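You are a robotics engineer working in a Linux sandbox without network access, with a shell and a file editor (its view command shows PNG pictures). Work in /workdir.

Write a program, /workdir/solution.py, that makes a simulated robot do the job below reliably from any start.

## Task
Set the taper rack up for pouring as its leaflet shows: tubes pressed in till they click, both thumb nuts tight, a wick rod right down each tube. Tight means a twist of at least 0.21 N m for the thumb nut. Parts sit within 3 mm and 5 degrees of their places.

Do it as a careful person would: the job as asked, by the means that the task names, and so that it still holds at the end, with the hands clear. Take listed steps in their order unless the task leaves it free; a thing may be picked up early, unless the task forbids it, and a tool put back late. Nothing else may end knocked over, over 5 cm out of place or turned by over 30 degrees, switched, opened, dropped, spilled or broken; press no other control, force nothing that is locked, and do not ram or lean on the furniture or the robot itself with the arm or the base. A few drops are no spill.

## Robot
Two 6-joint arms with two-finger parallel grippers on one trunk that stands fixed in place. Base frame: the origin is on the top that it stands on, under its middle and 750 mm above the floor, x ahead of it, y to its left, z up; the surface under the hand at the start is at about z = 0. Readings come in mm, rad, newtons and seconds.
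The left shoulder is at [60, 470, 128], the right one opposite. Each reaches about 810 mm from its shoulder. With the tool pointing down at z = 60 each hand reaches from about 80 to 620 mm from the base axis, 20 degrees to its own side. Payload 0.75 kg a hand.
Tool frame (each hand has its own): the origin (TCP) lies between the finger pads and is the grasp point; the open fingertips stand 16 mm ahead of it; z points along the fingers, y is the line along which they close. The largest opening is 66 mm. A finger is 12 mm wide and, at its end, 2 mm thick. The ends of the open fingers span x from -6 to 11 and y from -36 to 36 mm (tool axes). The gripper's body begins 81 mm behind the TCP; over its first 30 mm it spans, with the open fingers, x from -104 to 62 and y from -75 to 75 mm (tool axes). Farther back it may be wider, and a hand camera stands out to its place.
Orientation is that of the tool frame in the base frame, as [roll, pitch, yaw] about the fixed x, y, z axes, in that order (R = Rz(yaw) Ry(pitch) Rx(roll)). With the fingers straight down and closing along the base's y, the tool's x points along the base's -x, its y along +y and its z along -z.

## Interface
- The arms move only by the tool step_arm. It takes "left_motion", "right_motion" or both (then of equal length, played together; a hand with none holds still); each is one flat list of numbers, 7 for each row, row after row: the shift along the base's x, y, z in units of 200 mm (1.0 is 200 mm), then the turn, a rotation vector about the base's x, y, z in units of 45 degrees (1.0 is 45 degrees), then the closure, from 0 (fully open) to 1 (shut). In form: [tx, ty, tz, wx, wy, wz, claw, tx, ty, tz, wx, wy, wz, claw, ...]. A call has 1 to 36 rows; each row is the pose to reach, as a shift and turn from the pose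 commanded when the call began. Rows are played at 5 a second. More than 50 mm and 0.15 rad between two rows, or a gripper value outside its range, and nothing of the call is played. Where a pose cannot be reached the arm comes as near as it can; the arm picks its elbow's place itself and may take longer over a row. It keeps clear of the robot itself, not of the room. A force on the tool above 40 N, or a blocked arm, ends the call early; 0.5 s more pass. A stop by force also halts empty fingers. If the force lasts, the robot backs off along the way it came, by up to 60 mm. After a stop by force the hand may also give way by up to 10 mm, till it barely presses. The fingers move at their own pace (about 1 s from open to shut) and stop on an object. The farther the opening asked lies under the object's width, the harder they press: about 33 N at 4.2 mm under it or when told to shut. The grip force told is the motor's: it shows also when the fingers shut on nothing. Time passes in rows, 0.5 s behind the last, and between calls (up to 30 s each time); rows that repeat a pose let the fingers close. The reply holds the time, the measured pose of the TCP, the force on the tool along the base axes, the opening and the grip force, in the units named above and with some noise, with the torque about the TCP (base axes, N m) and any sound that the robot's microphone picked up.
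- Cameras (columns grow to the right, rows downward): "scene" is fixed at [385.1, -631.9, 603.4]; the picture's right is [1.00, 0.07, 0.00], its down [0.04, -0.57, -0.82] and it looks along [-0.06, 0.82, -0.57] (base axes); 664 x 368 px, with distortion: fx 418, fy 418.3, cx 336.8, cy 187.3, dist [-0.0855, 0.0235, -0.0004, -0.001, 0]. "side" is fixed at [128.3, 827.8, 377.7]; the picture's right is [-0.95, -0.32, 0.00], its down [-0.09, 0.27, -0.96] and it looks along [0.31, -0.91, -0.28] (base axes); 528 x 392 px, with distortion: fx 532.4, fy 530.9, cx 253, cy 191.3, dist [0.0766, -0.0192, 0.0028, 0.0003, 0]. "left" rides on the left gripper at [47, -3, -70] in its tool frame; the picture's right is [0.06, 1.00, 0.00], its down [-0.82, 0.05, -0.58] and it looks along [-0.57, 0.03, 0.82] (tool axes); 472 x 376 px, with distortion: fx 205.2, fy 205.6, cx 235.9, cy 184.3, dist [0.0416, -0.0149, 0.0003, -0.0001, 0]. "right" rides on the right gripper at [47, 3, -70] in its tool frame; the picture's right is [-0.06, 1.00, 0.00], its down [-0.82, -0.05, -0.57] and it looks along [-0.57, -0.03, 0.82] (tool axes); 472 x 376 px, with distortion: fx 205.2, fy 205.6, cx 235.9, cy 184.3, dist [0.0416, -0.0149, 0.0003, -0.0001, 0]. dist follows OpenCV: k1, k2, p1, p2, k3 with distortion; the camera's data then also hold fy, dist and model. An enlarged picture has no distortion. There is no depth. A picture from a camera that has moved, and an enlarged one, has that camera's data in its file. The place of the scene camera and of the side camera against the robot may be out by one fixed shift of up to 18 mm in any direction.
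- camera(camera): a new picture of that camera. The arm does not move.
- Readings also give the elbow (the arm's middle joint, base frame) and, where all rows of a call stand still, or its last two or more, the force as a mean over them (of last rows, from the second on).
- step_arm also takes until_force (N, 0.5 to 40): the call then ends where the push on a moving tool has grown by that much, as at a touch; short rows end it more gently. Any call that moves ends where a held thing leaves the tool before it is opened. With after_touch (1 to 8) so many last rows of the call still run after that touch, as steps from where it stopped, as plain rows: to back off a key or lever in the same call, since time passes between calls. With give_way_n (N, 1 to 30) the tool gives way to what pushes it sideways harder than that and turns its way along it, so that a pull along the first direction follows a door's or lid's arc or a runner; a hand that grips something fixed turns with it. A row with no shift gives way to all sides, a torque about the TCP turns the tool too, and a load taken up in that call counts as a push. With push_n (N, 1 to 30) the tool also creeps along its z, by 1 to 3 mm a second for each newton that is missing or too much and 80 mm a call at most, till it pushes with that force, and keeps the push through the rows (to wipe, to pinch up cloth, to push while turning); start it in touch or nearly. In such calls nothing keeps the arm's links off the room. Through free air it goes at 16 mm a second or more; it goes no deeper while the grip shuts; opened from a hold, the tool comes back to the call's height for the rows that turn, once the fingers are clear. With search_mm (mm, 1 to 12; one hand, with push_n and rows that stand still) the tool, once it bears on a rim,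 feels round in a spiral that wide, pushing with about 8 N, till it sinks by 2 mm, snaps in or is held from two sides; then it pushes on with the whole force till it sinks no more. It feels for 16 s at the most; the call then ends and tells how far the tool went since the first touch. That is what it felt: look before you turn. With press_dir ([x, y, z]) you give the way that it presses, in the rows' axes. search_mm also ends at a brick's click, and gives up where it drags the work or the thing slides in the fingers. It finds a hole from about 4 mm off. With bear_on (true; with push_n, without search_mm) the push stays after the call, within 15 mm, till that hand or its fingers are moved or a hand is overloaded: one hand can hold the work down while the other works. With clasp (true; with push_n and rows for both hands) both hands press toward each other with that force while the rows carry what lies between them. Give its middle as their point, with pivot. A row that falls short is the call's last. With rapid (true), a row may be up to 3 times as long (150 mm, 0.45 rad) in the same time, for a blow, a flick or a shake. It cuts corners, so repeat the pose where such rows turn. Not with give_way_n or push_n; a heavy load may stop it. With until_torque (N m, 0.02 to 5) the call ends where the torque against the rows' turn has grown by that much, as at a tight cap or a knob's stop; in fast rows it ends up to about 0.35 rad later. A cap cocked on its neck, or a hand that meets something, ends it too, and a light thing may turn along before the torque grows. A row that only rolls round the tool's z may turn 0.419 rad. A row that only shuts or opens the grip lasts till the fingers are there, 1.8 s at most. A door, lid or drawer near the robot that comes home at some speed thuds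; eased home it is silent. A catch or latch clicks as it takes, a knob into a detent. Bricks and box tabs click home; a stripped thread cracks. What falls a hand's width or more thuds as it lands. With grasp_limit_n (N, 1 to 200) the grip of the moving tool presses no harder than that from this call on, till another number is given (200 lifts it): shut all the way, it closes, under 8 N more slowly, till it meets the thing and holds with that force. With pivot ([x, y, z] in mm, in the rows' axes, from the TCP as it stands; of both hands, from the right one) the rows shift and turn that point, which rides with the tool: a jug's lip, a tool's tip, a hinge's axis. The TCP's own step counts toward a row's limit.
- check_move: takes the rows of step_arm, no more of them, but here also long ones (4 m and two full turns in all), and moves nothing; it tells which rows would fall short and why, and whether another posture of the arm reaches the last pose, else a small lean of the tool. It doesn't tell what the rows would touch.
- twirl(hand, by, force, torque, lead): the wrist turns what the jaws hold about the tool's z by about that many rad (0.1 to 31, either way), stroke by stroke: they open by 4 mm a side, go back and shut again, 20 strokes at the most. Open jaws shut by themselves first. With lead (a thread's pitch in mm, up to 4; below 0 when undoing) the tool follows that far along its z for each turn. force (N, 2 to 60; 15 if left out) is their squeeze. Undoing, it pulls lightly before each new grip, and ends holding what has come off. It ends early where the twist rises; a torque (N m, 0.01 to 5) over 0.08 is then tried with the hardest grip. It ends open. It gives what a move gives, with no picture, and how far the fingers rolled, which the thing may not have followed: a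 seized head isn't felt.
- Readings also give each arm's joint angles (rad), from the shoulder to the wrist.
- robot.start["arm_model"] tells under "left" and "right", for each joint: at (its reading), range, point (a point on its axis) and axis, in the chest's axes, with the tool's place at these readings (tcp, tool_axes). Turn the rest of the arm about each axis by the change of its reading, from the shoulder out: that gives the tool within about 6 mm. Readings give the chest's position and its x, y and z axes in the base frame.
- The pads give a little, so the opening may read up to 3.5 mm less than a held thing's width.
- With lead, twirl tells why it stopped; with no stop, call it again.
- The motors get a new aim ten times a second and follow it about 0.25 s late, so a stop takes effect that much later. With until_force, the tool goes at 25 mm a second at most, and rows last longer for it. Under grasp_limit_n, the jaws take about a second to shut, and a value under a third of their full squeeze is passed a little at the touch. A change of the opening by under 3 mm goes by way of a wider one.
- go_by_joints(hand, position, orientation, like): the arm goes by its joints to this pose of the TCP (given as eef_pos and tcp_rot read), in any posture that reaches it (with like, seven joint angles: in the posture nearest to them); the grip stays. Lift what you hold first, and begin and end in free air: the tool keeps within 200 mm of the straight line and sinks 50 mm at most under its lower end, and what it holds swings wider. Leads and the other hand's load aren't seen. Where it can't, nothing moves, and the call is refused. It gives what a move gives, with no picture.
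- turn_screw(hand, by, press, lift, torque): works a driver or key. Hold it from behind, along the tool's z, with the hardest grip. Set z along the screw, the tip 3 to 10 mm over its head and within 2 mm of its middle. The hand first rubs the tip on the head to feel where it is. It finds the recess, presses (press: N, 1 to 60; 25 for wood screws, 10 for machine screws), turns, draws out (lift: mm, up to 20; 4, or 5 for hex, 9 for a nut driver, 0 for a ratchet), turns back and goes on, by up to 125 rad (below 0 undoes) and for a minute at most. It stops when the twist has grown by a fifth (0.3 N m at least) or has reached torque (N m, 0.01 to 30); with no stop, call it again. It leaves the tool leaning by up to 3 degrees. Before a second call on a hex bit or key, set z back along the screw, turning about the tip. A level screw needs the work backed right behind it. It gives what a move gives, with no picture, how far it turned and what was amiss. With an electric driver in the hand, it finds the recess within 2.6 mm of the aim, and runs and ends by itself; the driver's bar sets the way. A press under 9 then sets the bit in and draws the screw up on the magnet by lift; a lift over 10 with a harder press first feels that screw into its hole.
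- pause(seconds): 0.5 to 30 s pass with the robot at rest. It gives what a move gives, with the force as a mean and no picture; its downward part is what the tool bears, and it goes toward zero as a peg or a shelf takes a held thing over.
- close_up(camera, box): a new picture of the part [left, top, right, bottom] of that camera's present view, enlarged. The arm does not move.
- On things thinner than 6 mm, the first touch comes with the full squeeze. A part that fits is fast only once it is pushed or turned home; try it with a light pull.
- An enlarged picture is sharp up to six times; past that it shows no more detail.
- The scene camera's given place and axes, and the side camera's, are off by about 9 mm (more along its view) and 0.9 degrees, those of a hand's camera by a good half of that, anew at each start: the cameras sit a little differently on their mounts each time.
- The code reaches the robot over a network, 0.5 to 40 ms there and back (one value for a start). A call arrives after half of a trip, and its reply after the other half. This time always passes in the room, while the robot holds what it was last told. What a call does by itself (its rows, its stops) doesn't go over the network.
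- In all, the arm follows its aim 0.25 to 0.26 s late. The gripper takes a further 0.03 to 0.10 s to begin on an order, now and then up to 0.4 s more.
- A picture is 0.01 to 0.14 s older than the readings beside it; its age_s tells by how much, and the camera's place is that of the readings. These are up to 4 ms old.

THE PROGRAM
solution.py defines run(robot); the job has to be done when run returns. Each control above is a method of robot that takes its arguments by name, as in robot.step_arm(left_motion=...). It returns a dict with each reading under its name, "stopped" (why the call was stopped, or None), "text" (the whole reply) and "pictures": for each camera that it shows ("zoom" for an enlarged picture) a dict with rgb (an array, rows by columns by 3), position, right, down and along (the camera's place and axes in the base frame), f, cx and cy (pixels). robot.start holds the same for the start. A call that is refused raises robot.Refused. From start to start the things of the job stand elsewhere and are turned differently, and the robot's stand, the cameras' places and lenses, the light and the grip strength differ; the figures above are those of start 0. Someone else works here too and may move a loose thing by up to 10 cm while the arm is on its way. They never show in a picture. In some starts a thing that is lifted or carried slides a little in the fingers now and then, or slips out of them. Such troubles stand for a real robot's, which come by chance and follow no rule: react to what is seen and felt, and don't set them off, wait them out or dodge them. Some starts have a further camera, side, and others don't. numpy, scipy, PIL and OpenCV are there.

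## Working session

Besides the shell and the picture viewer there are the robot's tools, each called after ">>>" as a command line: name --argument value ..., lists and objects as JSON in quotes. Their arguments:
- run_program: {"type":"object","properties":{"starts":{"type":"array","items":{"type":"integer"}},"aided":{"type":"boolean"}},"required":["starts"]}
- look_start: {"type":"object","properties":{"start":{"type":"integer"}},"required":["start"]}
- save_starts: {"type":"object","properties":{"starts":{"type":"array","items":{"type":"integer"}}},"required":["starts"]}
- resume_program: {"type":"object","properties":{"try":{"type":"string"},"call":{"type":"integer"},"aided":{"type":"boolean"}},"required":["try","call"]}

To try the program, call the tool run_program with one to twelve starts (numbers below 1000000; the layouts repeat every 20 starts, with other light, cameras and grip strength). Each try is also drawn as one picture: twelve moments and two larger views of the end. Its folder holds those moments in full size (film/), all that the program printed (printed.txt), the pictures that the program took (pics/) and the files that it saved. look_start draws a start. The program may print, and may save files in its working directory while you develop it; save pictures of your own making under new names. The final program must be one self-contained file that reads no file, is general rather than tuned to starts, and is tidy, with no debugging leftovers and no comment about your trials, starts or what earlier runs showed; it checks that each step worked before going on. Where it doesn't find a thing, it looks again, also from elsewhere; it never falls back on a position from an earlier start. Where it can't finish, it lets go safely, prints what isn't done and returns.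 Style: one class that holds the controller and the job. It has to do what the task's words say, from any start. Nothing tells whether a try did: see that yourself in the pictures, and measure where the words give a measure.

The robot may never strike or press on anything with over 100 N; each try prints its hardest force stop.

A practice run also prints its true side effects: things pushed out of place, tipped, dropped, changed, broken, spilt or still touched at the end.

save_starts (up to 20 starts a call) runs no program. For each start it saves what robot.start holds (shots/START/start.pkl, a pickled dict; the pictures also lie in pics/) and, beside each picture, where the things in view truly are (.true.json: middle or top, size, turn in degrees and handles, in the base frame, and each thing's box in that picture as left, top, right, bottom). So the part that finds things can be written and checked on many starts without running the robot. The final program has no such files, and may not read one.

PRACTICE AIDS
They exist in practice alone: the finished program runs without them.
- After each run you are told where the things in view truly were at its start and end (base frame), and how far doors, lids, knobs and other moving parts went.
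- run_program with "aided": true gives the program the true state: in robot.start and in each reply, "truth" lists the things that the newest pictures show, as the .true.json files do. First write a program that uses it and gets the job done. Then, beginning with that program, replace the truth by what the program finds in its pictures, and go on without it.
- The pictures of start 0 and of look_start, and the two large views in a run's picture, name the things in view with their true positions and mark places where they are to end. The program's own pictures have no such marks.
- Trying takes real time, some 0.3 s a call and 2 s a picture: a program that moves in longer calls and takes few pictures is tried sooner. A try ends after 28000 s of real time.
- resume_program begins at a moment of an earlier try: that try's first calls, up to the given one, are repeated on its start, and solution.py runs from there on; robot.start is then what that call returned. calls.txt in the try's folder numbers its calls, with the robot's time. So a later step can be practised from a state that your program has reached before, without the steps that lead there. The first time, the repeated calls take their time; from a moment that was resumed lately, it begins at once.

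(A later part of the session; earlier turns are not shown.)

```bash
cd /workdir && cat src/6steps.py src/7zrun.py src/9run.py
```

```text
    # Planning where the hand goes

    def obstacles(self, but=None, axis=None):
        """Points on the robot and the things, but for one thing and for what is gripped at an upright axis."""
        points = np.vstack([self.body] + [self.extent(thing) for thing in self.known(but)])
        return points if axis is None else points[np.linalg.norm(points[:, :2] - axis[:2], axis=1) > 13]

    def best_pose(self, arm, poses, gap, points, most=580, height=0):
        """Of (cost, pose) pairs, the cheapest one that the arm reaches, also that much higher, with room for the hand."""
        best = np.inf, None
        for cost, goal in sorted(poses, key=lambda pair: pair[0]):
            length = stretch(arm, raised(goal, height))
            cost += max(0, length - 555) / 40
            if length < most and cost < best[0]:
                near = points[np.linalg.norm(points - goal[:3, 3], axis=1) < 230]
                room = min(clearance(raised(goal, z), gap, near) for z in (0, 12, 30, 60))
                cost += max(0, 9 - room) / 3 + 10 * (room < 1)
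                if cost < best[0]:
                    angles, miss = posture(arm, goal)
                    cost += 3 * max(0, 0.4 - angles[WRIST])
                    if miss < 1 and angles[ELBOW] < 2.75 and cost < best[0]:
                        best = cost, goal
        return best

    def around(self, arm, point, tilts, span=150):
        """(cost, pose) pairs for the TCP at a point, facing all ways, with these tilts in degrees."""
        return [(abs(off) / 120 + tilt / 40, pose(point, tool_axes(bearing(arm, point) + off * DEG, tilt * DEG)))
                for tilt in tilts for off in range(-span, span + 1, 10)]

    def facing(self, arm, poses):
        """(cost, pose) pairs that favour the camera's side of the hand turned toward the shoulder."""
        return [(abs(wrap(heading(-goal[:3, 0]) - bearing(arm, goal[:3, 3]))) / 2, goal) for goal in poses]

    def upright(self, arm, goal, seat):
        """The tool pose nearest to goal that holds the part along the seat's z with its tip at the seat."""
        axis = goal[:3, :3] @ arm.load.held[:3, 2]
        axes = turn(unit(np.cross(axis, seat[:3, 2])) * np.arccos(min(1, axis @ seat[:3, 2]))) @ goal[:3, :3]
        return pose(seat[:3, 3] - axes @ self.tip(arm), axes)

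    # Gripping and carrying

    def grasp(self, arm, goal, gap, part, where, thing=None, doubt=spread(0.6, 1.8)):
        """Comes down on a part that is at pose where, shuts the fingers and checks what they hold."""
        grip, low = inv(where) @ goal, carry(goal, 16 * UP)[2] < 12
        hold = grip[:3, 3] if thing else UP * grip[2, 3]
        arm.claw = 1 - gap / 66
        self.approach(arm, leaned(arm, raised(goal, 45)))
        shots, cov = [self.shoot(arm), self.shoot(arm, carry(where, surface(part.shape[1])))], about(hold, doubt)
        seen, share = self.spot(part.shape, where, [cov, cov + SLID] if part is TROUGH else [cov], shots, thing)
        if share < 0.45 or np.linalg.norm(carry(seen, hold) - carry(where, hold)) > 5 * np.sqrt(doubt[3, 3]):
            raise RuntimeError(f'the {part.name} is no longer where it was seen')
        goal = pose(carry(seen, grip[:3, 3]), turn(UP * apart(where, seen)[2]) @ goal[:3, :3])
        self.settle(arm, leaned(arm, raised(goal, 34)), (0, 0, 0), 1.0)
        stopped, miss = self.travel(arm, goal, 6, until_force=10)['stopped'], apart(goal, self.tool(arm))[3:]
        if stopped and miss[2] > 4:
            raise RuntimeError('the fingers met something on the way down')
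        if np.linalg.norm(miss[:2]) > 2.5 and not stopped and not low:
            self.settle(arm, goal, (0, 0, 0), 1.3)
        self.jaws(arm, 0, grasp_limit_n=200)
        if not part.width - 5.5 < self.sense(arm, 'finger_gap') < part.width + 2:
            raise RuntimeError(f'the fingers did not shut on the {part.name}')
        held = inv(self.tool(arm)) @ seen
        held[1, 3] -= carry(held, hold)[1]
        arm.load = SimpleNamespace(part=part, held=held, source=self.tool(arm), tries=0)

    def lift(self, arm, height):
        self.travel(arm, leaned(arm, raised(self.tool(arm), height), self.tip(arm), 595), 7)

    def carrier(self):
        return next((arm for arm in self.arms if arm.load), None)

    def check_load(self, arm, shots, cov, swing=7):
        """Measures how the part lies in the fingers, where it may have slid, or swung by some degrees."""
        load, to_part = arm.load, adjoint(inv(arm.load.held))
        cov = about(inv(load.held)[:3, 3], cov)
        covs = [cov, cov + to_part @ spread((0, swing, 0), (6, 0, 9)) @ to_part.T]
        seen, share, _ = self.fit(load.part.shape, inv(arm.mount) @ load.held, covs, shots)
        if share > 0.45:
            load.held = arm.mount @ seen

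    def check_lean(self, arm):
        """Shows a tube or rod to the other hand's camera: from the side its lean in the fingers is plain to see."""
        load, other, side = arm.load, self.other(arm), np.sign(arm.shoulder[1])
        self.fly(arm, self.aloft(arm, pose((290, 90 * side, 0), tool_axes(0, lean_of(load.held)))))
        where, axes = self.tool(arm) @ load.held, tool_axes(side * np.pi / 2, 35 * DEG)
        middle, other.claw = carry(where, load.part.middle), 0.0
        self.travel(other, pose(middle + (0, -290 * side, 70) - axes @ other.mount[:3, 3], axes))
        shots = [self.shoot(other), self.shoot(other, middle + surface([drum(0, 0, -70, 70, 35)]))]
        to_part = adjoint(inv(load.held))
        seen, share = self.spot(load.part.shape, where, [to_part @ spread((0.7, 6, 0.3), 4) @ to_part.T], shots[::-1])
        if share > 0.4:
            load.held = pose(axes=turn([0, lean_of(inv(self.tool(arm)) @ seen) - lean_of(load.held), 0])) @ load.held

    def shoot_load(self, arm):
        return self.shoot(arm, carry(self.tool(arm) @ arm.load.held, surface(arm.load.part.shape[1])))

    def release(self, arm, gap, height=45):
        arm.load = None
        self.jaws(arm, gap)
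        self.lift(arm, height)

    def set_down(self, arm, goal, height=15):
        """Lowers the load toward a tool pose till it stands on something, and lets go. Returns the part's pose."""
        self.fly(arm, leaned(arm, raised(goal, height + 5), self.tip(arm)), until_force=8)
        self.settle(arm, raised(goal, height), self.tip(arm), 1.0)
        self.sink(arm, height + 13, 5)
        where = self.tool(arm) @ arm.load.held
        self.release(arm, min(66, arm.load.part.width + 14))
        return where

    def free_places(self, arms):
        """Places on the table with room all round and in easy reach of these arms, the best first."""
        points = np.vstack([self.obstacles(), *self.lost.values()])
        places = np.array([(x, y, 0) for x in range(140, 381, 30) for y in np.arange(*self.area[:, 1] + (80, -80), 30)])
        room = np.array([(np.linalg.norm(points[:, :2] - place[:2], axis=1) - points[:, 2] * 0.7).min() for place in places])
        lengths = np.array([reach(arm, places) for arm in arms])
        merit = np.minimum(room, 70) - np.maximum(np.abs(lengths - 400) - 130, 0).sum(0) - lengths.sum(0) / 100
        return places[np.argsort(-merit)]

    # The rack: drawn a little toward the robot where its posts or holes are out of easy reach

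    def on_rack(self, x, z):
        return self.rack.pose @ pose((x, 0, z))

    def add_to_rack(self, part, x, z):
        self.rack.shape = joined(self.rack.shape, part.shape, (x, 0, z))

    def look_at_rack(self, arm, focus=None):
        shots = self.look(arm, self.rack, focus)
        if not shots:
            self.inspect(arm, self.rack)
            raise RuntimeError('the rack was not where it had been seen')
        return shots

    def check_seat(self, arm, part, x, z, cov):
        """The pose of a part that should sit on the rack at x and z, or None if it does not show near there."""
        seat = self.on_rack(x, z)
        corners = surface(part.shape[1])
        corners = corners[corners[:, 2] > -40]
        shots = [self.shoot(arm), self.shoot(arm, carry(seat, np.vstack([corners + 25 * UP, 1.5 * corners])))]
        where, share = self.spot(part.shape, seat, [cov], shots[::-1])
        return where if (shows_colour(shots[1], part, where) if part is ROD else share > 0.5) else None

    def strain(self, where):
        """By how much the work on a rack that stands there lies beyond the arms' easy reach."""
        posts, holes = (carry(where, [(x, 0, 0) for x in xs]) for xs in (POSTS, HOLES))
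        rods = self.where(self.rod_block)[:3, 3]
        far = [np.min([reach(arm, posts) for arm in self.arms], 0).max(), reach(self.left, holes).max(),
               np.min([np.maximum(reach(arm, holes), reach(arm, rods)) for arm in self.arms], 0).max()]
        return np.maximum(np.array(far) - (527, 605, 700), 0) @ (2, 1, 1)

    def plan_swing(self):
        """The post to draw and the rack's pose once it has swung round its other end; None to leave the rack."""
        rack, here, points = self.rack, self.where(self.rack), self.obstacles(but=self.rack)
        points = np.vstack([points, carry(self.where(self.trough), [(0, -45, 0), (0, 45, 0)])])
        gap = footprint_gap(rack, here, points).min()
        plans = [(self.strain(here) - 30, None)]
        for x, way in itertools.product(POSTS, (-1, 1)):
            heel = here @ pose((-1.1 * x, 0, 0))
            for angle in range(2, 25):
                there = heel @ flat(0, 0, way * angle * DEG) @ inv(heel) @ here
                off, room = apart(rack.home, there), footprint_gap(rack, there, points).min()
                if room < min(gap, 4) or np.linalg.norm(off[3:]) > 43 or abs(off[2]) > 24 * DEG:
                    break
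                plans.append((self.strain(there) + 0.3 * angle + 0.8 * max(0, min(gap, 20) - room), (x, there)))
        return min(plans, key=lambda plan: plan[0])[1]

    def plan_post(self, arm, x):
        point = self.on_rack(x, 46)[:3, 3]
        return self.best_pose(arm, self.around(arm, point, range(10, 46, 5), 90), 44, self.obstacles(axis=point), height=45)

    def swing_rack(self):
        rack = self.rack
        for _ in range(3):
            plan = self.plan_swing()
            if plan is None:
                return
            arm = min(self.arms, key=lambda arm: self.plan_post(arm, plan[0])[0])
            self.inspect(arm, rack)
            x, place = self.plan_swing() or plan
            pick = self.plan_post(arm, x)[1]
            if pick is None:
                return
            self.grasp(arm, pick, 44, SimpleNamespace(name='rack', shape=rack.shape, width=16), rack.pose, rack)
            held, arm.load = arm.load.held, None
            goal = raised(place @ inv(held), 2)
            for _ in range(3):
                left = apart(self.tool(arm), goal)
                if np.linalg.norm(left[3:5]) < 4 or self.step(arm, np.linspace(0 * left, left, 16)[1:], until_force=25)['stopped']:
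                    break
            change = apart(self.where(rack), self.tool(arm) @ held)[[3, 4, 2]]
            self.suppose(rack, self.state[rack.index] + change, (8, 8, 0.08))
            self.release(arm, 60)
            self.inspect(arm, rack)

    # Parts that have fallen

    def scan(self, part, point, distance, radius):
        """Likely poses of a fallen part round a point, as (score, pose), and the two shots that show them."""
        arm, shots = self.nearest_arm(point), []
        for side in (-1, 1):
            self.view(arm, point, distance, bearing(arm, point) + side * 35 * DEG, 15 * DEG)
            size = radius + np.ptp(part.profile[:, 0]) / 2
            shots.append(self.shoot(arm, point + surface([box([-size] * 3, (size, size, 0))]) if size < 120 else None))
        bodies = [(self.whole(thing)[1], self.where(thing)) for thing in self.known()]
        return resting_poses(part, shots, bodies, point, radius + abs(part.skin[0, 2] - part.middle[2]), self.rng), shots

    def confirm(self, part, point):
        """The pose of a fallen part that shows clearly from both sides near a point, else None."""
        found, shots = self.scan(part, point, 230, 25)
        faint, least, doubt, shifts = (0.23, 0.68, 2, (0, 3, -3)) if part is NUT else (0.17, 0.62, 3, (0,))
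        best, cov = (least, None), about(part.middle, spread((3, 3, 0.01), doubt))
        for score, where in (entry for entry in found[:5] if entry[0] > faint):
            starts = [flat(x, y) @ where for x in shifts for y in shifts]
            fits = [[self.spot(part.shape, start, [cov], [shot]) for start in starts] for shot in shots]
            fits = [max(tries, key=lambda fit: fit[1]) for tries in fits]
            again = [self.spot(part.shape, fit[0], [cov], [shot]) for fit, shot in zip(fits[::-1], shots)]
            (one, first), (two, second) = (max(pair, key=lambda fit: fit[1]) for pair in zip(fits, again))
            share = (first + second + min(first, second)) / 3 + score - found[0][0]
            if share > best[0]:
                best = share, one @ twisted(twist_of(inv(one) @ two) / 2)
        return best[1]

    def seek(self, part, everywhere):
        """The pose of a fallen part, looked for where it was lost and then all over the table; None if unseen."""
        start, tried = self.lost.get(part.name, np.r_[self.area.mean(0), 0]), []
        points = [np.array([x, y, 0]) for x in (130, 280, 430) for y in np.linspace(*self.area[:, 1], 5)]
        points = sorted(points, key=lambda point: np.linalg.norm(point - start)) * (everywhere and self.vain_searches < 2)
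        for point in [start] + points:
            limit, faint = (len(tried) + 3, 0.13) if point is start else (len(tried) + 2, 0.22)
            for score, where in self.scan(part, point, 350, 150)[0]:
                middle = carry(where, part.middle)
                if score > faint and len(tried) < limit and all(np.linalg.norm((middle - other)[:2]) > 25 for other in tried):
                    tried.append(middle)
                    where = self.confirm(part, middle)
                    if where is not None:
                        self.lost[part.name] = carry(where, part.middle) * (1, 1, 0)
                        return where
        self.vain_searches += everywhere
        return None

    def grips(self, part, where, lean, hold, gap, rolls=range(0, 360, 12)):
        """(cost, pose) pairs for the hand across a part that lies anyhow. lean: the tool's tilt were the part upright.
        The fingertips stay above the part's underside, and the hand above the table and among the job's things."""
        where, found = along(where[:3, 3], where[:3, 2]), []
        point = carry(where, UP * hold)
        floor = point[2] - part.width / 2 * np.hypot(*where[:2, 2]) - 20 * max(0, abs(where[2, 2]) - 0.7)
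        for roll in rolls:
            axes = where[:3, :3] @ tool_axes(roll * DEG, lean * DEG)
            if axes[2, 2] < -0.7:
                ends = [(x, y, 16) for x in (-4, 7) for y in (-gap / 2, gap / 2)] @ axes.T
                back = max(10 * (part is NUT), (max(floor, 0) + 0.5 - point[2] - ends[:, 2].min()) / -axes[2, 2])
                goal = pose(point - axes @ (2, 0, back), axes)
                corners = hand_corners(goal)
                beyond = np.r_[corners[:, :2] - self.area[1], self.area[0] - corners[:, :2] - (200, 0)].max()
                if back < 14 and corners[:, 2].min() > 6:
                    found.append((max(0, beyond) / 15 + 3 * abs(axes[2, 1]) + back / 14, goal))
        return found

    def plan_grip(self, arm, part, where, choices):
        """Cost and tool pose of the best grip on a fallen part, of choices of (cost, lean, hold)."""
        gap = part.width + 16
        poses = [(cost + more + abs(wrap(heading(-goal[:3, 0]) - bearing(arm, goal[:3, 3]))) / 4, goal)
                 for cost, lean, hold in choices for more, goal in self.grips(part, where, lean, hold, gap)]
        return self.best_pose(arm, poses, gap, self.obstacles(), 590, 45)

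    def pick_up(self, arm, part, where, goal):
        self.grasp(arm, goal, part.width + 16, part, where, doubt=spread((1.5, 1.5, 0.01), 3))
        arm.load.source = None
        self.lift(arm, 45)

    def plan_shift(self, part, where):
        """Cost, arm and tool pose for taking a fallen part anyhow: a nut nearly along its axis, others across it."""
        choices = [(abs(lean) / 5 if part is NUT else abs(abs(lean) - 90) / 20, lean, hold)
                   for lean in range(-145, 146, 5 if part is NUT else 15) for hold in part.holds]
        plans = [(*self.plan_grip(arm, part, where, choices), arm) for arm in self.arms]
        return min(plans, key=lambda plan: plan[0] + reach(plan[2], where[:3, 3]) / 200)

    def lay_down(self, arm, taker, choice=None):
        """Sets the load on a free place: a nut as upright as the hand can lean, a tube or rod on its side and
        so turned that the arm taker can grip it with this choice of (lean, hold)."""
        part, held, points = arm.load.part, arm.load.held, self.obstacles()
        lean, poses = lean_of(held), []
        tilt = np.clip(lean if part is NUT else lean - np.sign(lean) * np.pi / 2, -38 * DEG, 38 * DEG)
        for place, off in itertools.product(self.free_places([arm, taker])[:16 if choice else 4], range(-160, 161, 20)):
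            goal = pose(axes=tool_axes(bearing(arm, place) + off * DEG, tilt))
            goal = pose(place - np.r_[carry(goal @ held, part.middle)[:2], underside(part, goal @ held)]) @ goal
            ends = carry(goal @ held, np.linspace(*part.profile[[0, -1], 0], 7)[:, None] * UP) * (1, 1, 0)
            cost = abs(off) / 120 + max(0, 45 - np.linalg.norm((points[:, None] - ends)[..., :2], axis=2).min()) / 5
            if choice:
                lying = along(ends[0] + UP * part.width / 2, unit(ends[0] - ends[-1]))
                grips = self.grips(part, lying, *choice, part.width + 16, (0, 180))
                cost += min(12, self.best_pose(taker, grips, part.width + 16, points, 570, 45)[0])
            poses.append((cost, goal))
        goal = self.best_pose(arm, poses, part.width + 14, points, 590, 45)[1]
        if goal is None:
            raise RuntimeError(f'there is no place to set the {part.name} down')
        self.lost[part.name] = carry(goal @ held, part.middle) * (1, 1, 0)
        return self.set_down(arm, goal)

    def put_back(self, arm):
        """Returns the load to where it stood, or lays it down if it was picked up from a fall."""
        if arm.load.source is None:
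            self.lay_down(arm, arm)
        else:
            self.set_down(arm, arm.load.source, 40)

    # The job

    def recover(self):
        """Frees fingers that hold nothing of their own accord, and takes the hands up and away from the mast."""
        for arm in self.arms:
            if not arm.load and not arm.parked and self.sense(arm, 'finger_gap') > 3:
                self.jaws(arm, self.sense(arm, 'finger_gap') + 12, grasp_limit_n=200)
            self.rise(arm)
            if np.linalg.norm(self.tool(arm)[:2, 3]) < 200:
                self.travel(arm, leaned(arm, pose((90, 0, 0)) @ self.tool(arm)))

    def persist(self, step, tries=8):
        for attempt in range(1, tries + 1):
            try:
                if attempt > 1:
                    self.recover()
                return step()
            except (RuntimeError, np.linalg.LinAlgError) as mishap:
                if attempt == tries:
                    raise RuntimeError(str(mishap)) from mishap
                print(f'Trying again: {mishap}.')

    def finish(self):
        if self.carrier():
            self.put_back(self.carrier())
        for arm in self.arms:
            self.park(arm)

    def run(self):
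        try:
            self.persist(self.survey, 3)
            for step, count in ((self.set_tube, 4), (self.set_trough, 1), (self.set_nut, 2), (self.set_rod, 4)):
                for _ in range(count):
                    self.persist(step)
                    self.persist(self.press_tubes, 3)
        except RuntimeError as mishap:
            print(f'Giving up: {mishap}.')
        try:
            self.recover()
            self.persist(self.finish, 3)
        except RuntimeError as mishap:
            print(f'The hands are not parked: {mishap}.')
        missing = {'tubes to click in': len(HOLES) - min(self.latched, len(self.tubes_in)),
                   'trough to put on': 1 - self.trough_on, 'nuts to tighten': len(POSTS) - len(self.nuts_tight),
                   'rods to put in': len(HOLES) - len(self.rods_in)}
        left = ', '.join(f'{count} {what}' for what, count in missing.items() if count)
        print(f'Not done: {left}.' if left else 'The rack is set up.')


def run(robot):
    Job(robot).run()
```

```bash
cd /workdir && cat src/3shapes.py src/4find.py; cat x_tw.py x_a.py; cat src/8dev.py
```

```text
# The parts, each in its own frame: z up, from the table for things that stand, from the top for tubes and rods.

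HOLES, POSTS, SLOTS = (-60, -20, 20, 60), (-115, 115), ((-28, -28), (-28, 28), (28, 28), (28, -28))
BASE_TOP, SHOULDER_TOP, TUBE_TOP, STUD_TOP = 20.0, 98.0, 105.2, 118.0
PLATE_TOP, ROD_TOP, TUBE_LENGTH, ROD_LENGTH, PITCH = 106.0, 138.0, 96.0, 126.0, 1.25


def finger_shape(gap):
    edges = []
    for side in (-1, 1):
        outer, near, far = np.array([[8.28, gap / 2 + 1.61, 16], [8.28, gap / 2, 16], [-1.65, gap / 2, 16]])
        corners = np.array([outer + (7.8, 18, -40), outer, near, far, far + (-23.7, 6.6, -65)]) * (1, side, 1)
        edges += [line(corners[0], corners[1], 2), line(corners[2], corners[3], 1.5), line(corners[3], corners[4], 2.5)]
    return edges, []


def finger_mask(shot, mount, gap):
    hull = np.array([[8.3, 1.6, 16], [8.3, 0, 16], [-1.7, 0, 16], [-27, 7, -55], [18, 26, -35], [24, 40, -45],
                     [10, 70, -70], [-27, 50, -80], [-27, 7, -80]]) + (0, gap / 2, 0)
    mask, lens = np.zeros(shot['rgb'].shape[:2], np.uint8), {key: shot[key] for key in ('f', 'cx', 'cy')}
    for side in (-1, 1):
        corners = carry(inv(mount), hull * (1, side, 1))
        corners[:, 2] = np.maximum(corners[:, 2], 5)
        cv2.fillConvexPoly(mask, cv2.convexHull(np.round(pixels(lens, corners)).astype(np.int32)), 1)
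    return cv2.dilate(mask, np.ones((7, 7))) > 0


def rack_shape():
    edges = frame(135, 30, 2) + frame(134.8, 29.9, 19.6) + [ring(x, 0, 19.85, 8.05) for x in HOLES]
    solids = [box((-134.3, -29.3, 2), (134.3, 29.3, 19.6))]
    for x in POSTS:
        edges += [flanks(x, 0, 24, 96, 7.9), ring(x, 0, 19.9, 7.9, 16), ring(x, 0, 97.8, 7.9),
                  flanks(x, 0, 100, 116, 3.9, 3), ring(x, 0, STUD_TOP, 2.9, 12)]
        solids += [drum(x, 0, BASE_TOP, 97.8, 7.9), drum(x, 0, SHOULDER_TOP, 116.5, 3.9)]
    return edges, solids


def trough_shape():
    def rim(half_x, half_y, z):
        return ([line((i * half_x, -20, z), (i * half_x, 20, z)) for i in (-1, 1)]
                + [line((-72, j * half_y, z), (72, j * half_y, z)) for j in (-1, 1)])

    edges = frame(130, 24.8, 0) + rim(78.7, 24.8, 19.6) + rim(76.3, 22.35, 19.6) + rim(76.3, 22.35, 7.6)
    edges += rim(78.7, 24.8, 7.6)[:2] + [ring(x, 0, 7.6, 12) for x in HOLES] + [ring(x, 0, 7.6, 4.8) for x in POSTS]
    solids = [box((-130, -24.8, 0), (130, 24.8, 7.6))]
    for i in (-1, 1):
        edges += [line((i * 130, -24.8, 7.6), (i * 130, 24.8, 7.6))]
        edges += [line((i * 130, j * 24.8, 7.6), (i * 80, j * 24.8, 7.6)) for j in (-1, 1)]
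        solids += [box((-78.7, i * 23.6 - 1.25, 0), (78.7, i * 23.6 + 1.25, 19.6)),
                   box((i * 77.5 - 1.25, -24.8, 0), (i * 77.5 + 1.25, 24.8, 19.6))]
    return edges, solids


def block_shape(height):
    return slab(50, 50, 0, height, 4), [box((-50, -50, 0), (50, 50, height))]


def tube_shape():
    edges = [flanks(0, 0, -84, -2, 10.95, 4), ring(0, 0, 0, 8.5), ring(0, 0, -0.5, 10.8), ring(0, 0, -85, 10.9),
             flanks(0, 0, -94, -86, 7.3, 2), ring(0, 0, -TUBE_LENGTH, 5.5, 16)]
    return edges, [drum(0, 0, -85, 0, 10.95), drum(0, 0, -TUBE_LENGTH, -85, 6.5)]


def rod_shape():
    edges = [flanks(0, 0, -16, -2, 5.9, 1.5), ring(0, 0, 0, 4.5), ring(0, 0, -1.7, 5.9), ring(0, 0, -17.6, 5.9),
             flanks(0, 0, -36, -19, 1.5, 3), flanks(0, 0, -123, -56, 1.5, 5)]
    return edges, [drum(0, 0, -17.6, -1.7, 5.9), drum(0, 0, -48, -37, 7), drum(0, 0, -ROD_LENGTH, -18, 1.5)]


def nut_shape():
    head = [ring(0, 0, 16, 13.05, 36), ring(0, 0, 16, 4.3), flanks(0, 0, 6, 15, 13.7, 2), ring(0, 0, 5.8, 13.9, 36)]
    collar = [ring(0, 0, 5, 13.1, 36), ring(0, 0, 4.3, 9.1), flanks(0, 0, 0, 4.3, 9.1, 2), ring(0, 0, 0, 9.1)]
    solids = [drum(0, 0, 5.8, 15.3, 13.6), drum(0, 0, 5, 5.8, 13.1), drum(0, 0, 0, 5, 9.1)]
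    return head + collar + [ring(0, 0, 0, 5.2)], solids


def round_part(name, shape, width, profile, skin, holds, **more):
    """profile: (z, radius) from the part's top to its tip; skin: (y, z) of spots that show its colour;
    holds: heights at which it can be gripped, the usual one first."""
    return SimpleNamespace(name=name, shape=shape, width=width, profile=np.array(profile, float), holds=holds,
                           tip=UP * profile[-1][0], middle=UP * (profile[0][0] + profile[-1][0]) / 2,
                           skin=np.array([(0, side * y, z) for y, z in skin for side in (-1, 1)], float), **more)


# For tubes and rods also: the height of the top when let go in the rack, the room needed above that, the arm's
# longest stretch there, the tool's tilts and side turn in degrees, and the jaws' opening in the block and the rack.
TUBE = round_part('tube', tube_shape(), 22, [(0, 11), (-85, 11), (-86, 7), (-TUBE_LENGTH, 6)],
                  [(5, -45), (5, -15), (5, -75)], (-15, -26, -42, -58, -74),
                  level=TUBE_TOP, headroom=30, most=580, tilts=range(0, 56, 5), span=90, gaps=(40, 30))
ROD = round_part('rod', rod_shape(), 12, [(0, 6), (-50, 6), (-ROD_LENGTH, 1.5)],
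                 [(2, -9), (2, -4), (2, -14), (3, -40), (3, -45)], (-9,),
                 level=163.0, headroom=65, most=610, tilts=range(15, 56, 5), span=40, gaps=(26, 26))
NUT = round_part('nut', nut_shape(), 27.8, [(16, 13.7), (5.6, 13.7), (4.4, 9), (0, 9)], [(9, 10), (12, 7), (12, 15), (7.5, 1)], (10.3,))
TROUGH = SimpleNamespace(name='trough', shape=trough_shape(), width=49.6, tip=0 * UP)


def underside(part, where):
    """The height of a round part's lowest point."""
    return (carry(where, part.profile[:, :1] * UP)[:, 2] - part.profile[:, 1] * np.hypot(*where[:2, 2])).min()


def joined(shape, part, place, with_edges=True):
    """A shape with a part added at a place."""
    place = np.array(place, float)
    edges = [(edge[0], edge[1] + place, edge[2]) if edge[0] == 'fixed'
             else (edge[0], edge[1] + place[:2], edge[2], edge[3] + place[2]) for edge in part[0] if with_edges]
    solids = [(kind, low + place, high + (place if kind == 'box' else UP * place)) for kind, low, high in part[1]]
    return shape[0] + edges, shape[1] + solids


def surface(solids):
    """Points on the solids, dense enough to test the hand against."""
    points = []
    for kind, low, high in solids:
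        if kind == 'drum':
            points += [ring(*low[:2], z, high[0], 12)[1] for z in np.arange(high[2], low[2], -12)]
        else:
            x, y = np.meshgrid(*(np.linspace(a, b, int((b - a) / 8) + 2) for a, b in zip(low[:2], high[:2])))
            points.append(np.c_[x.ravel(), y.ravel(), np.full(x.size, high[2])])
    return np.vstack(points)


def robot_surface(arms):
    """Points on the robot's mast, which leans back, and on the feet of its arms."""
    mast = [drum(-10, 0, 40, 70, 60)] + [drum(8 - 0.3 * z, 0, z - 1, z, 45) for z in range(90, 400, 25)]
    return surface(mast + [drum(*arm.shoulder[:2], z - 1, z, 100 if z < 20 else 60) for arm in arms for z in range(12, 140, 25)])


def clearance(tool, gap, points):
    """Least distance from the gripper at this pose to the points; below zero where one lies inside it."""
    x, y, z = carry(inv(tool), points).T
    back, y = 16 - z, np.abs(y)
    finger = [np.maximum(x - 9 - 0.2 * back, -0.94 * (x + 3 + 0.37 * back)),
              np.maximum(0.9 * (y - gap / 2 - 2 - 0.5 * back), gap / 2 - y), np.maximum(-back, back - 97)]
    body = [np.abs(x + 21) - 83, y - 75, z + 81]
    camera = [np.abs(x - 52) - 22, y - 25, z + 56]
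    sides = np.array([finger, body, camera])
    return (np.linalg.norm(np.maximum(sides, 0), axis=1) + np.minimum(sides.max(1), 0)).min(initial=99)


def hand_corners(tool):
    """The corners of the gripper's body and of its camera."""
    return carry(tool, [(-104, -75, -81), (-104, 75, -81), (62, -75, -81), (62, 75, -81), (74, 0, -56)])


def footprint_gap(thing, where, points):
    """Level distance from a thing's outline to each point."""
    return np.linalg.norm(np.maximum(np.abs(carry(inv(where), points)[:, :2]) - thing.size[:2], 0), axis=1)


# First sight of a thing: a patch of its colour and size in a top view of the table.

def likeness(name, colours):
    """How much colours, relative to the table's, look like the thing's."""
    red, green, blue = np.moveaxis(colours, -1, 0)
    light = (red + green + blue) / 3 + 0.02
    reddish, warm = np.clip((red - green) / light * 4 - 1.4, 0, 1), (red - blue) / light * 6
    greenish = np.clip((green - np.maximum(red, blue)) / light * 6 - 0.6, 0, 1)
    woody = np.clip(warm - 0.6, 0, 1) * (1 - reddish)
    return {'trough': reddish, 'rod': greenish, 'rack': np.clip((0.65 - light) * 5, 0, 1) * np.clip(2 - warm, 0, 1),
            'tube': np.clip((light - 0.45) * 5, 0, 1) * np.clip(2.4 - warm, 0, 1) * (1 - greenish),
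            'nut': np.clip(np.maximum((green - blue) / light * 5 - 1.6, (light - 1.15) * 5), 0, 1)}.get(name, woody)


def patch_scores(top, shown, cell, thing):
    """How well a rectangle of the thing's colour fits at each cell, and at which yaw."""
    like = (likeness(thing.name, top / np.median(top[shown], 0)) * shown).astype(np.float32)
    half_x, half_y, _ = thing.size
    span = int(np.hypot(half_x + 20, half_y + 20) / cell)
    u, v = np.meshgrid(*2 * [np.arange(-span, span + 1) * cell])
    yaws, scores = np.arange(0, thing.period, 6 * DEG), []
    for yaw in yaws:
        cos, sin = np.cos(yaw), np.sin(yaw)
        out = np.maximum(np.abs(u * cos + v * sin) - half_x, np.abs(v * cos - u * sin) - half_y)
        inner, outer = out < 0, (out > 5) & (out < 18)
        scores.append(cv2.filter2D(like, -1, inner / inner.sum() - outer / outer.sum(), borderType=cv2.BORDER_CONSTANT))
    return np.max(scores, 0), yaws[np.argmax(scores, 0)]


def disc_scores(top, shown, cell):
    """How well an even, brassy or glaring disc with a dark hole, on bare table, fits at each cell."""
    colour = np.log(top + 10)
    face, round_it = (np.array([np.roll(colour, np.round(at[:2] / cell).astype(int), (0, 1))
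                                for at in ring(0, 0, 0, radius, 12)[1]]) for radius in (9, 26))
    middle, ground = face.mean(0), np.median(round_it, 0)
    contrast = np.linalg.norm(ground - middle, axis=2)
    uneven = sum(np.sort(np.linalg.norm(a - b, axis=3), 0)[8] for a, b in ((face, middle), (round_it, ground)))
    cast = ground - np.median(colour[shown], 0)
    strange = 2 * np.ptp(cast, axis=2) + np.abs(cast.mean(2)) / 2
    hole, tint = (middle - colour).mean(2), (middle - ground) @ (0.6, 0.5, -1)
    score = np.clip(hole * 4, 0, 1) * np.clip(tint * 10 + 0.8, 0, 1) * contrast / (contrast + 2 * uneven + 0.05)
    return score * shown / (1 + strange ** 2), 0 * score


def sightings(shot, camera, thing):
    """Likely places of a thing in a shot, as (score, x, y, yaw)."""
    cell, found = 2 if thing.name == 'nut' else 4, []
    x, y = np.meshgrid(np.arange(20, 560, cell), np.arange(-400, 540, cell))
    points = carry(inv(camera), np.c_[x.ravel(), y.ravel(), np.full(x.size, thing.size[2])])
    shown = in_view(shot, points, 1).reshape(x.shape)
    if shown.mean() < 0.01:
        return found
    top = cv2.remap(shot['image'], pixels(shot, points).reshape(*x.shape, 2).astype(np.float32), None, cv2.INTER_LINEAR)
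    score, yaw = disc_scores(top, shown, cell) if thing.name == 'nut' else patch_scores(top, shown, cell, thing)
    while score.max() > 0.2 and len(found) < 4:
        at = np.unravel_index(score.argmax(), score.shape)
        found.append((score[at], x[at], y[at], yaw[at]))
        score[np.hypot(x - x[at], y - y[at]) < sum(thing.size[:2])] = 0
    return found


# A part that has fallen: a search, in shots from two sides, among the ways in which it can rest on what is known.

def height_under(points, bodies):
    """The top of the known solids at each point's x and y; bodies are pairs of solids and their pose."""
    heights = np.zeros(points.shape[:-1])
    for solids, where in bodies:
        own = carry(inv(where), points)[..., :2]
        for kind, low, high in solids:
            inside = (((own - low[:2]) ** 2).sum(-1) < (high[0] - 1) ** 2 if kind == 'drum'
                      else ((own > low[:2] + 1) & (own < high[:2] - 1)).all(-1))
            heights = np.maximum(heights, inside * high[2])
    return heights


def colour_at(shot, name, points):
    """The likeness to a thing of what a shot shows at points of the base frame; nan where they are out of view."""
    if name not in shot:
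        like = likeness(name, shot['image'] / np.median(shot['image'][~shot['mask']], 0))
        shot[name] = np.pad(np.where(shot['mask'], np.nan, like), 1, constant_values=np.nan)
    at = np.clip((pixels(shot, carry(inv(shot['camera']), points)) + 1.5).astype(int), 0, np.array(shot[name].shape[::-1]) - 1)
    return shot[name][at[..., 1], at[..., 0]]


def shows_colour(shot, part, where):
    return np.nan_to_num(colour_at(shot, part.name, carry(where, part.skin[:6]))).mean() > 0.4


def resemblance(part, places, axes, shot, blur):
    """How well a shot shows the part with its origin at these places and its z along these axes."""
    sight = unit(shot['camera'][:3, 3] - places - axes * part.middle[2])
    rise = (sight * axes).sum(1)
    facing = unit(sight - rise[:, None] * axes)
    frames = np.stack([facing, np.cross(axes, facing), axes], 1)
    outlines = []
    for angle in np.arange(-80, 81, 20) * DEG:
        eye = part.middle + 250 * np.array([np.cos(angle), 0, np.sin(angle)])
        points, tangents, _ = visible_edges(part.shape, pose(-eye))
        keep = np.linspace(0, len(points) - 1, 20 + 60 // blur).astype(int)
        outlines.append([points[keep], points[keep] + tangents[keep]])
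    outlines = np.array(outlines)[np.clip(np.round(np.arcsin(rise * 0.999) / (20 * DEG)).astype(int) + 4, 0, 8)]
    spots = pixels(shot, carry(inv(shot['camera']), outlines @ frames[:, None] + places[:, None, None]))
    layer = np.round(heading((spots[:, 1] - spots[:, 0]).T).T * 8 / np.pi + 4).astype(int) % 8
    at = np.clip((spots[:, 0] + 1.5).astype(int), 0, np.array(shot['mask'].shape[::-1]) + 1)
    colour = np.nan_to_num(colour_at(shot, part.name, part.skin @ frames + places[:, None])).mean(1)
    return edge_field(shot, blur)[at[..., 1], at[..., 0], layer].mean(1) * (0.15 + 0.85 * colour)


def resting_poses(part, shots, bodies, centre, radius, rng, count=20000):
    """The likeliest poses of a fallen part within a radius of a point, as (score, pose), best first."""
    anchor, levels = part.skin[0, 2], np.linspace(*part.profile[[-1, 0], 0], 16)
    heights, radii = levels - anchor, np.interp(levels, *part.profile[::-1].T)

    def rate(draws, blur):
        axes = unit(draws[:, 3:])
        core, lean = draws[:, None, :3] + heights[:, None] * axes[:, None], np.hypot(axes[:, 0], axes[:, 1])
        gaps = core[..., 2] - np.outer(lean, radii) - height_under(core, bodies)
        places = draws[:, :3] - anchor * axes + np.outer(draws[:, 2] - gaps.min(1), UP)
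        unpropped = np.minimum(np.abs(gaps[:, :9].min(1) - gaps[:, 9:].min(1)) / 12, np.minimum(lean * 8, 1))
        score = np.mean([resemblance(part, places, axes, shot, blur) for shot in shots], 0)
        absurd = (axes[:, 2] < -0.85) & (part is not NUT) | (gaps.min(1) < -119)
        return score * (1 - 0.2 * unpropped - absurd) * (1 - (draws[:, 2] / 25) ** 2), places, axes

    points = rng.uniform((-radius, -radius, 4), (radius, radius, 130), (20 * count, 3)) + (*centre[:2], 0)
    odds = np.prod([np.nan_to_num(colour_at(shot, part.name, points), nan=0.1) for shot in shots], 0) + 1e-9
    draws = np.c_[rng.choice(points, count, p=odds / odds.sum()) * (1, 1, 0), rng.normal(size=(count, 3))]
    draws[:, 5] *= rng.choice([0, 0.3, 1, 3], count)
    draws = draws[np.argsort(-rate(draws, 3)[0])[:200]]
    for blur, step in ((3, 4), (3, 4), (3, 3), (2, 3), (2, 2), (2, 2), (1, 1), (1, 1), (1, 0.6), (1, 0.4)):
        draws[:, 3:] = unit(draws[:, 3:])
        shakes = rng.normal(size=(16, len(draws), 6)) * rng.uniform(0, step, (16, len(draws), 1))
        shakes[..., 3:] *= 1.5 / np.ptp(heights)
        shakes[..., :2] += rng.normal(size=(16, len(draws), 1)) * draws[:, 3:5] * step
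        shakes[0] = 0
        score, places, axes = rate((draws + shakes).reshape(-1, 6), blur)
        best = score.reshape(16, -1).argmax(0) * len(draws) + np.arange(len(draws))
        best = best[np.argsort(-score[best])[:len(draws) * 7 // 8]]
        draws = (draws + shakes).reshape(-1, 6)[best]
    found = []
    for k in best:
        where = along(places[k], axes[k])
        if all(np.abs(carry(where, part.skin[:, 2:] * UP) - carry(other, part.skin[:, 2:] * UP)).max() > 15
               or axes[k] @ other[:3, 2] < 0 for _, other in found):
            found.append((score[k], where))
    return found
def experiment(s):
    s.survey();s.swing_rack();s.persist(s.set_trough)
    def tighten(arm,x):
        ok=Dev.tighten(s,arm,x)
        if not ok:return ok
        h=arm.hand
        def show(tag,r=None):
            r=r or s.reading
            p=np.array(r[h+'_eef_pos'])
            t=[(t['yaw'],t['centre'][2]) for t in r.get('truth',[]) if t['name']=='thumb nut' and np.linalg.norm(np.array(t['centre'])-p)<40]
            k=[t['yaw'] for t in r.get('truth',[]) if t['name']=='rack base']
            print('  >',tag,'roll %.1f'%np.degrees(r[h+'_joint angles'][6]),'Mz',r[h+'_moment'][2],'gap',r[h+'_finger_gap'],'grip',r[h+'_gripper_force'],'z',p[2],t,k,(r.get('stopped') or '')[:60],r.get('heard') or '')
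        def roll(tag,angles,**k):
            show(tag,s.play(arm,[np.r_[arm.aim[:,2]*a,0,0,0] for a in angles],**k))
        s.jaws(arm,42);s.roll(arm,1);s.jaws(arm,0)
        for i in range(15):roll('undo',[-.02,-.04,-.04,-.04,-.04])
        return True
    s.tighten=tighten
    s.persist(s.set_nut);s.persist(s.set_nut)
def experiment(s):
    s.run()


import pickle,time,traceback
np.set_printoptions(precision=2,suppress=True,linewidth=200)
U6=np.r_[[1/DEG]*3,1,1,1]
class Dev(Job):
    def __init__(s,robot,ck=None):
        s.log=[];s.pics=[];s.t0=time.time();s.n=0;s.fits=[];s.quiet=0;s.cnt={}
        if ck: s.__dict__.update(pickle.loads(ck));s.robot=robot;print('resumed',s.n,robot.start.get('clock'),s.reading['clock'])
        else: Job.__init__(s,robot)
        s.log.append(dict(name='start',kw={},r={k:v for k,v in robot.start.items() if k!='pictures'},n=s.n))
    def say(s,*a):print(f'#{s.n} t{s.reading["clock"]:.0f}',*a)
    def check(s,name):
        s.say('CHECKPOINT',name)
        pickle.dump({k:v for k,v in s.__dict__.items() if k not in('robot','log','pics','fits','t0')},open(f'ck_{name}.pkl','wb'))
    def call(s,name,**kw):
        s.n+=1;r=Job.call(s,name,**kw)
        s.log.append(dict(name=name,kw=kw,r={k:v for k,v in r.items() if k!='pictures'},n=s.n))
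        for c,p in r.get('pictures',{}).items():
            s.pics.append(dict(p,hand=kw.get('camera'),n=s.n,tag=getattr(s,'tag',None),r={k:v for k,v in s.reading.items() if k not in('pictures','text')}))
        s.truths(r)
        if r.get('stopped') or r.get('heard'):s.say('  ',name,'STOP',str(r.get('stopped')).split('; the commanded')[0].replace('the force on the tool changed by as much as was asked','until_force'),'HEARD',r.get('heard'))
        return r
    def shoot(s,arm,points=None):
        sh=Job.shoot(s,arm,points);sh['n']=s.n;s.pics[-1].update(mount=arm.mount,camera=s.camera(sh));return sh
    def fit(s,shape,expected,cov,shots,blockers=()):
        f=Job.fit(s,shape,expected,cov,shots,blockers);s.share=f[1];s.moved=twist_of(inv(expected)@f[0])*U6
        s.fits.append(dict(shape=shape,expected=expected,cov=cov,ns=[x['n'] for x in shots],blockers=blockers,seen=f[0],share=f[1],who=traceback.extract_stack()[-2].name));return f
    def locate(s,thing,shots,*a,**k):
        ok=Job.locate(s,thing,shots,*a,**k);s.say('locate',shots[0]['arm'].hand,thing.name,ok,'%.2f'%s.share,s.state[thing.index]*[1,1,1/DEG],'moved',s.moved);return ok
    def spot(s,*a,**k):
        r=Job.spot(s,*a,**k);s.say('  spot %.2f'%s.share,s.moved);return r
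    def check_load(s,arm,*a,**k):
        r=Job.check_load(s,arm,*a,**k);s.say('  load %.2f'%s.share,s.moved,'tip',s.tip(arm),'lean %.1f'%(lean_of(arm.load.held)/DEG));return r
    def check_lean(s,arm):
        a=lean_of(arm.load.held);Job.check_lean(s,arm);W=s.tool(arm)@arm.load.held
        s.say('  lean %.1f -> %.1f'%(a/DEG,lean_of(arm.load.held)/DEG),'centre',carry(W,arm.load.part.middle),'tilt %.1f'%(np.arccos(W[2,2])/DEG))
    def descend(s,arm,path,f):
        r=Job.descend(s,arm,path,f);s.say('  descend',r,apart(path[-1],s.tool(arm))*U6);return r
    def settle(s,arm,goal,points,*a,**k):
        n=s.n;Job.settle(s,arm,goal,points,*a,**k);s.say('  settle',s.n-n,(carry(s.tool(arm),points)-carry(goal,points)).ravel(),'stretch %.0f tilt %.0f'%(stretch(arm,goal),np.arccos(min(1,-goal[2,2]))/DEG))
    def lift(s,arm,h,*a,**k):
        T=s.tool(arm);Job.lift(s,arm,h,*a,**k);s.say('  lift',h,apart(T,s.tool(arm))*U6,'gap',s.sense(arm,'finger_gap'),'grip',s.sense(arm,'gripper_force'),'F',s.sense(arm,'ft_force'))
    def grasp(s,arm,goal,*a,**k):
        Job.grasp(s,arm,goal,*a,**k);nm=arm.load.part.name;s.cnt[nm]=s.cnt.get(nm,0)+1;s.pending=list(s.drops.get((nm,s.cnt[nm]),()));s.say('  grasp miss',apart(goal,s.tool(arm))*U6,'held',arm.load.held[:3,3])
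    def sink(s,arm,*a,**k):
        T=s.tool(arm);r=Job.sink(s,arm,*a,**k);s.say('  sink',a,apart(T,s.tool(arm))[3:],'F',s.sense(arm,'ft_force'),'latched',s.latched);return r
    def over_stud(s,arm,x,z):
        r=Job.over_stud(s,arm,x,z);s.say('  over stud %.1f'%z,carry(inv(s.on_rack(x,z))@s.tool(arm),s.tip(arm)));return r
    def check_seat(s,arm,part,x,z,cov):
        r=Job.check_seat(s,arm,part,x,z,cov);print('seat',part.name,x,None if r is None else carry(inv(s.on_rack(x,z)),r[:3,3]).round(1));return r
    def scan(s,part,point,*a):
        t=time.time();r=Job.scan(s,part,point,*a);s.say('  scan',part.name,point,a,'%.1fs'%(time.time()-t),*['%.2f %s %s;'%(c,carry(w,part.middle).round(),w[:3,2]) for c,w in r[0][:4]]);return r
    def confirm(s,part,point):
        r=Job.confirm(s,part,point);s.say('  confirm',None if r is None else (carry(r,part.middle),r[:3,2]));return r
    def plan_grip(s,arm,part,where,ch):
        t=time.time();r=Job.plan_grip(s,arm,part,where,ch);s.say('  plan_grip',arm.hand,len(ch),'%.1f'%r[0],None if r[1] is None else ('lean %.0f tilt %.0f'%(lean_of(inv(r[1])@where)/DEG,np.arccos(min(1,-r[1][2,2]))/DEG),(inv(where)@r[1])[:3,3]),'%.1fs'%(time.time()-t));return r
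    def set_down(s,arm,goal,*a):
        s.say('  set_down',arm.hand,goal[:3,3],goal[:3,2]);r=Job.set_down(s,arm,goal,*a);s.say('  down at',r[:3,3],r[:3,2]);return r
    drops={};pending=None
    def glide(s,arm,end,pace,**k):
        if arm.load and s.pending:
            s.pending[0]-=1
            if s.pending[0]<0:
                f=s.pending[1];s.pending=None;a=s.angles(arm);Job.glide(s,arm,a+f*(end-a),pace,**k)
                print('forced drop',arm.load.part.name,s.tool(arm)[:3,3].round());s.jaws(arm,arm.load.part.width+20);s.call('pause',seconds=.5);s.jaws(arm,0)
        return Job.glide(s,arm,end,pace,**k)
    def roll(s,arm,angle,*a,**k):
        r=Job.roll(s,arm,angle,*a,**k)
        if angle>0:s.tell(arm,'stroke %.1f roll %.0f %s'%(angle,np.degrees(s.angles(arm)[5]),[t['yaw'] for t in s.reading.get('truth',[]) if t['name']=='rack base' or t['name']=='thumb nut' and np.linalg.norm(t['centre']-s.read(arm)[:3,3])<40]))
        return r
    def tighten(s,arm,x):
        n=len(s.log);r=Job.tighten(s,arm,x);m=[l['kw']['until_torque'] for l in s.log[n:] if 'until_torque' in l['kw']];print('twist',m[-1],r);return r
    def persist(s,step,*a,**k):
        def wrapped():
            if step.__name__!='press_tubes' or s.latched<len(s.tubes_in):s.say('=====',step.__name__)
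            return step()
        return Job.persist(s,wrapped,*a,**k)
    def truths(s,r):
        for t in r.get('truth',[]):
            k=(t['name'],tuple(t['centre']),t['tilt'])
            if k not in s.__dict__.setdefault('seen_truth',set()):
                s.seen_truth.add(k)
                if s.n>40:print('      TRUE',t['name'],t['centre'],t['yaw'],t['tilt'],t['foot_top_z'])
    def tell(s,a,tag):
        s.say('  ',tag,'F',s.sense(a,'ft_force'),'M',s.sense(a,'moment'),'gap',s.sense(a,'finger_gap'))
    def true(s,*names):
        for t in s.call('camera',camera='scene').get('truth',[]):
            if t['name'] in names:print('   TRUE',t['name'],t['centre'],t['yaw'],t['tilt'],t['foot_top_z'])
    def save(s):
        for p in s.pics:p['rgb']=cv2.imencode('.png',p['rgb'])[1]
        pickle.dump(s.log,open('log.pkl','wb'));pickle.dump(s.pics,open('pics.pkl','wb'));pickle.dump(s.fits,open('fits.pkl','wb'))
CK=None
def run(robot):
    import io,contextlib
    s=Dev(robot,CK);out=io.StringIO();res='ok'
    with contextlib.redirect_stdout(out):
        try: res=experiment(s) or res
        except Exception as e: print(traceback.format_exc());res=repr(e)
    open('out.txt','w').write(out.getvalue());s.save();print(res,'wall %.0f clock %.0f'%(time.time()-s.t0,s.reading['clock']),'latched',s.latched,*[l for l in out.getvalue().split('\n') if l[:1].isalpha() and not l.startswith('seat')],sep=' | ')
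```

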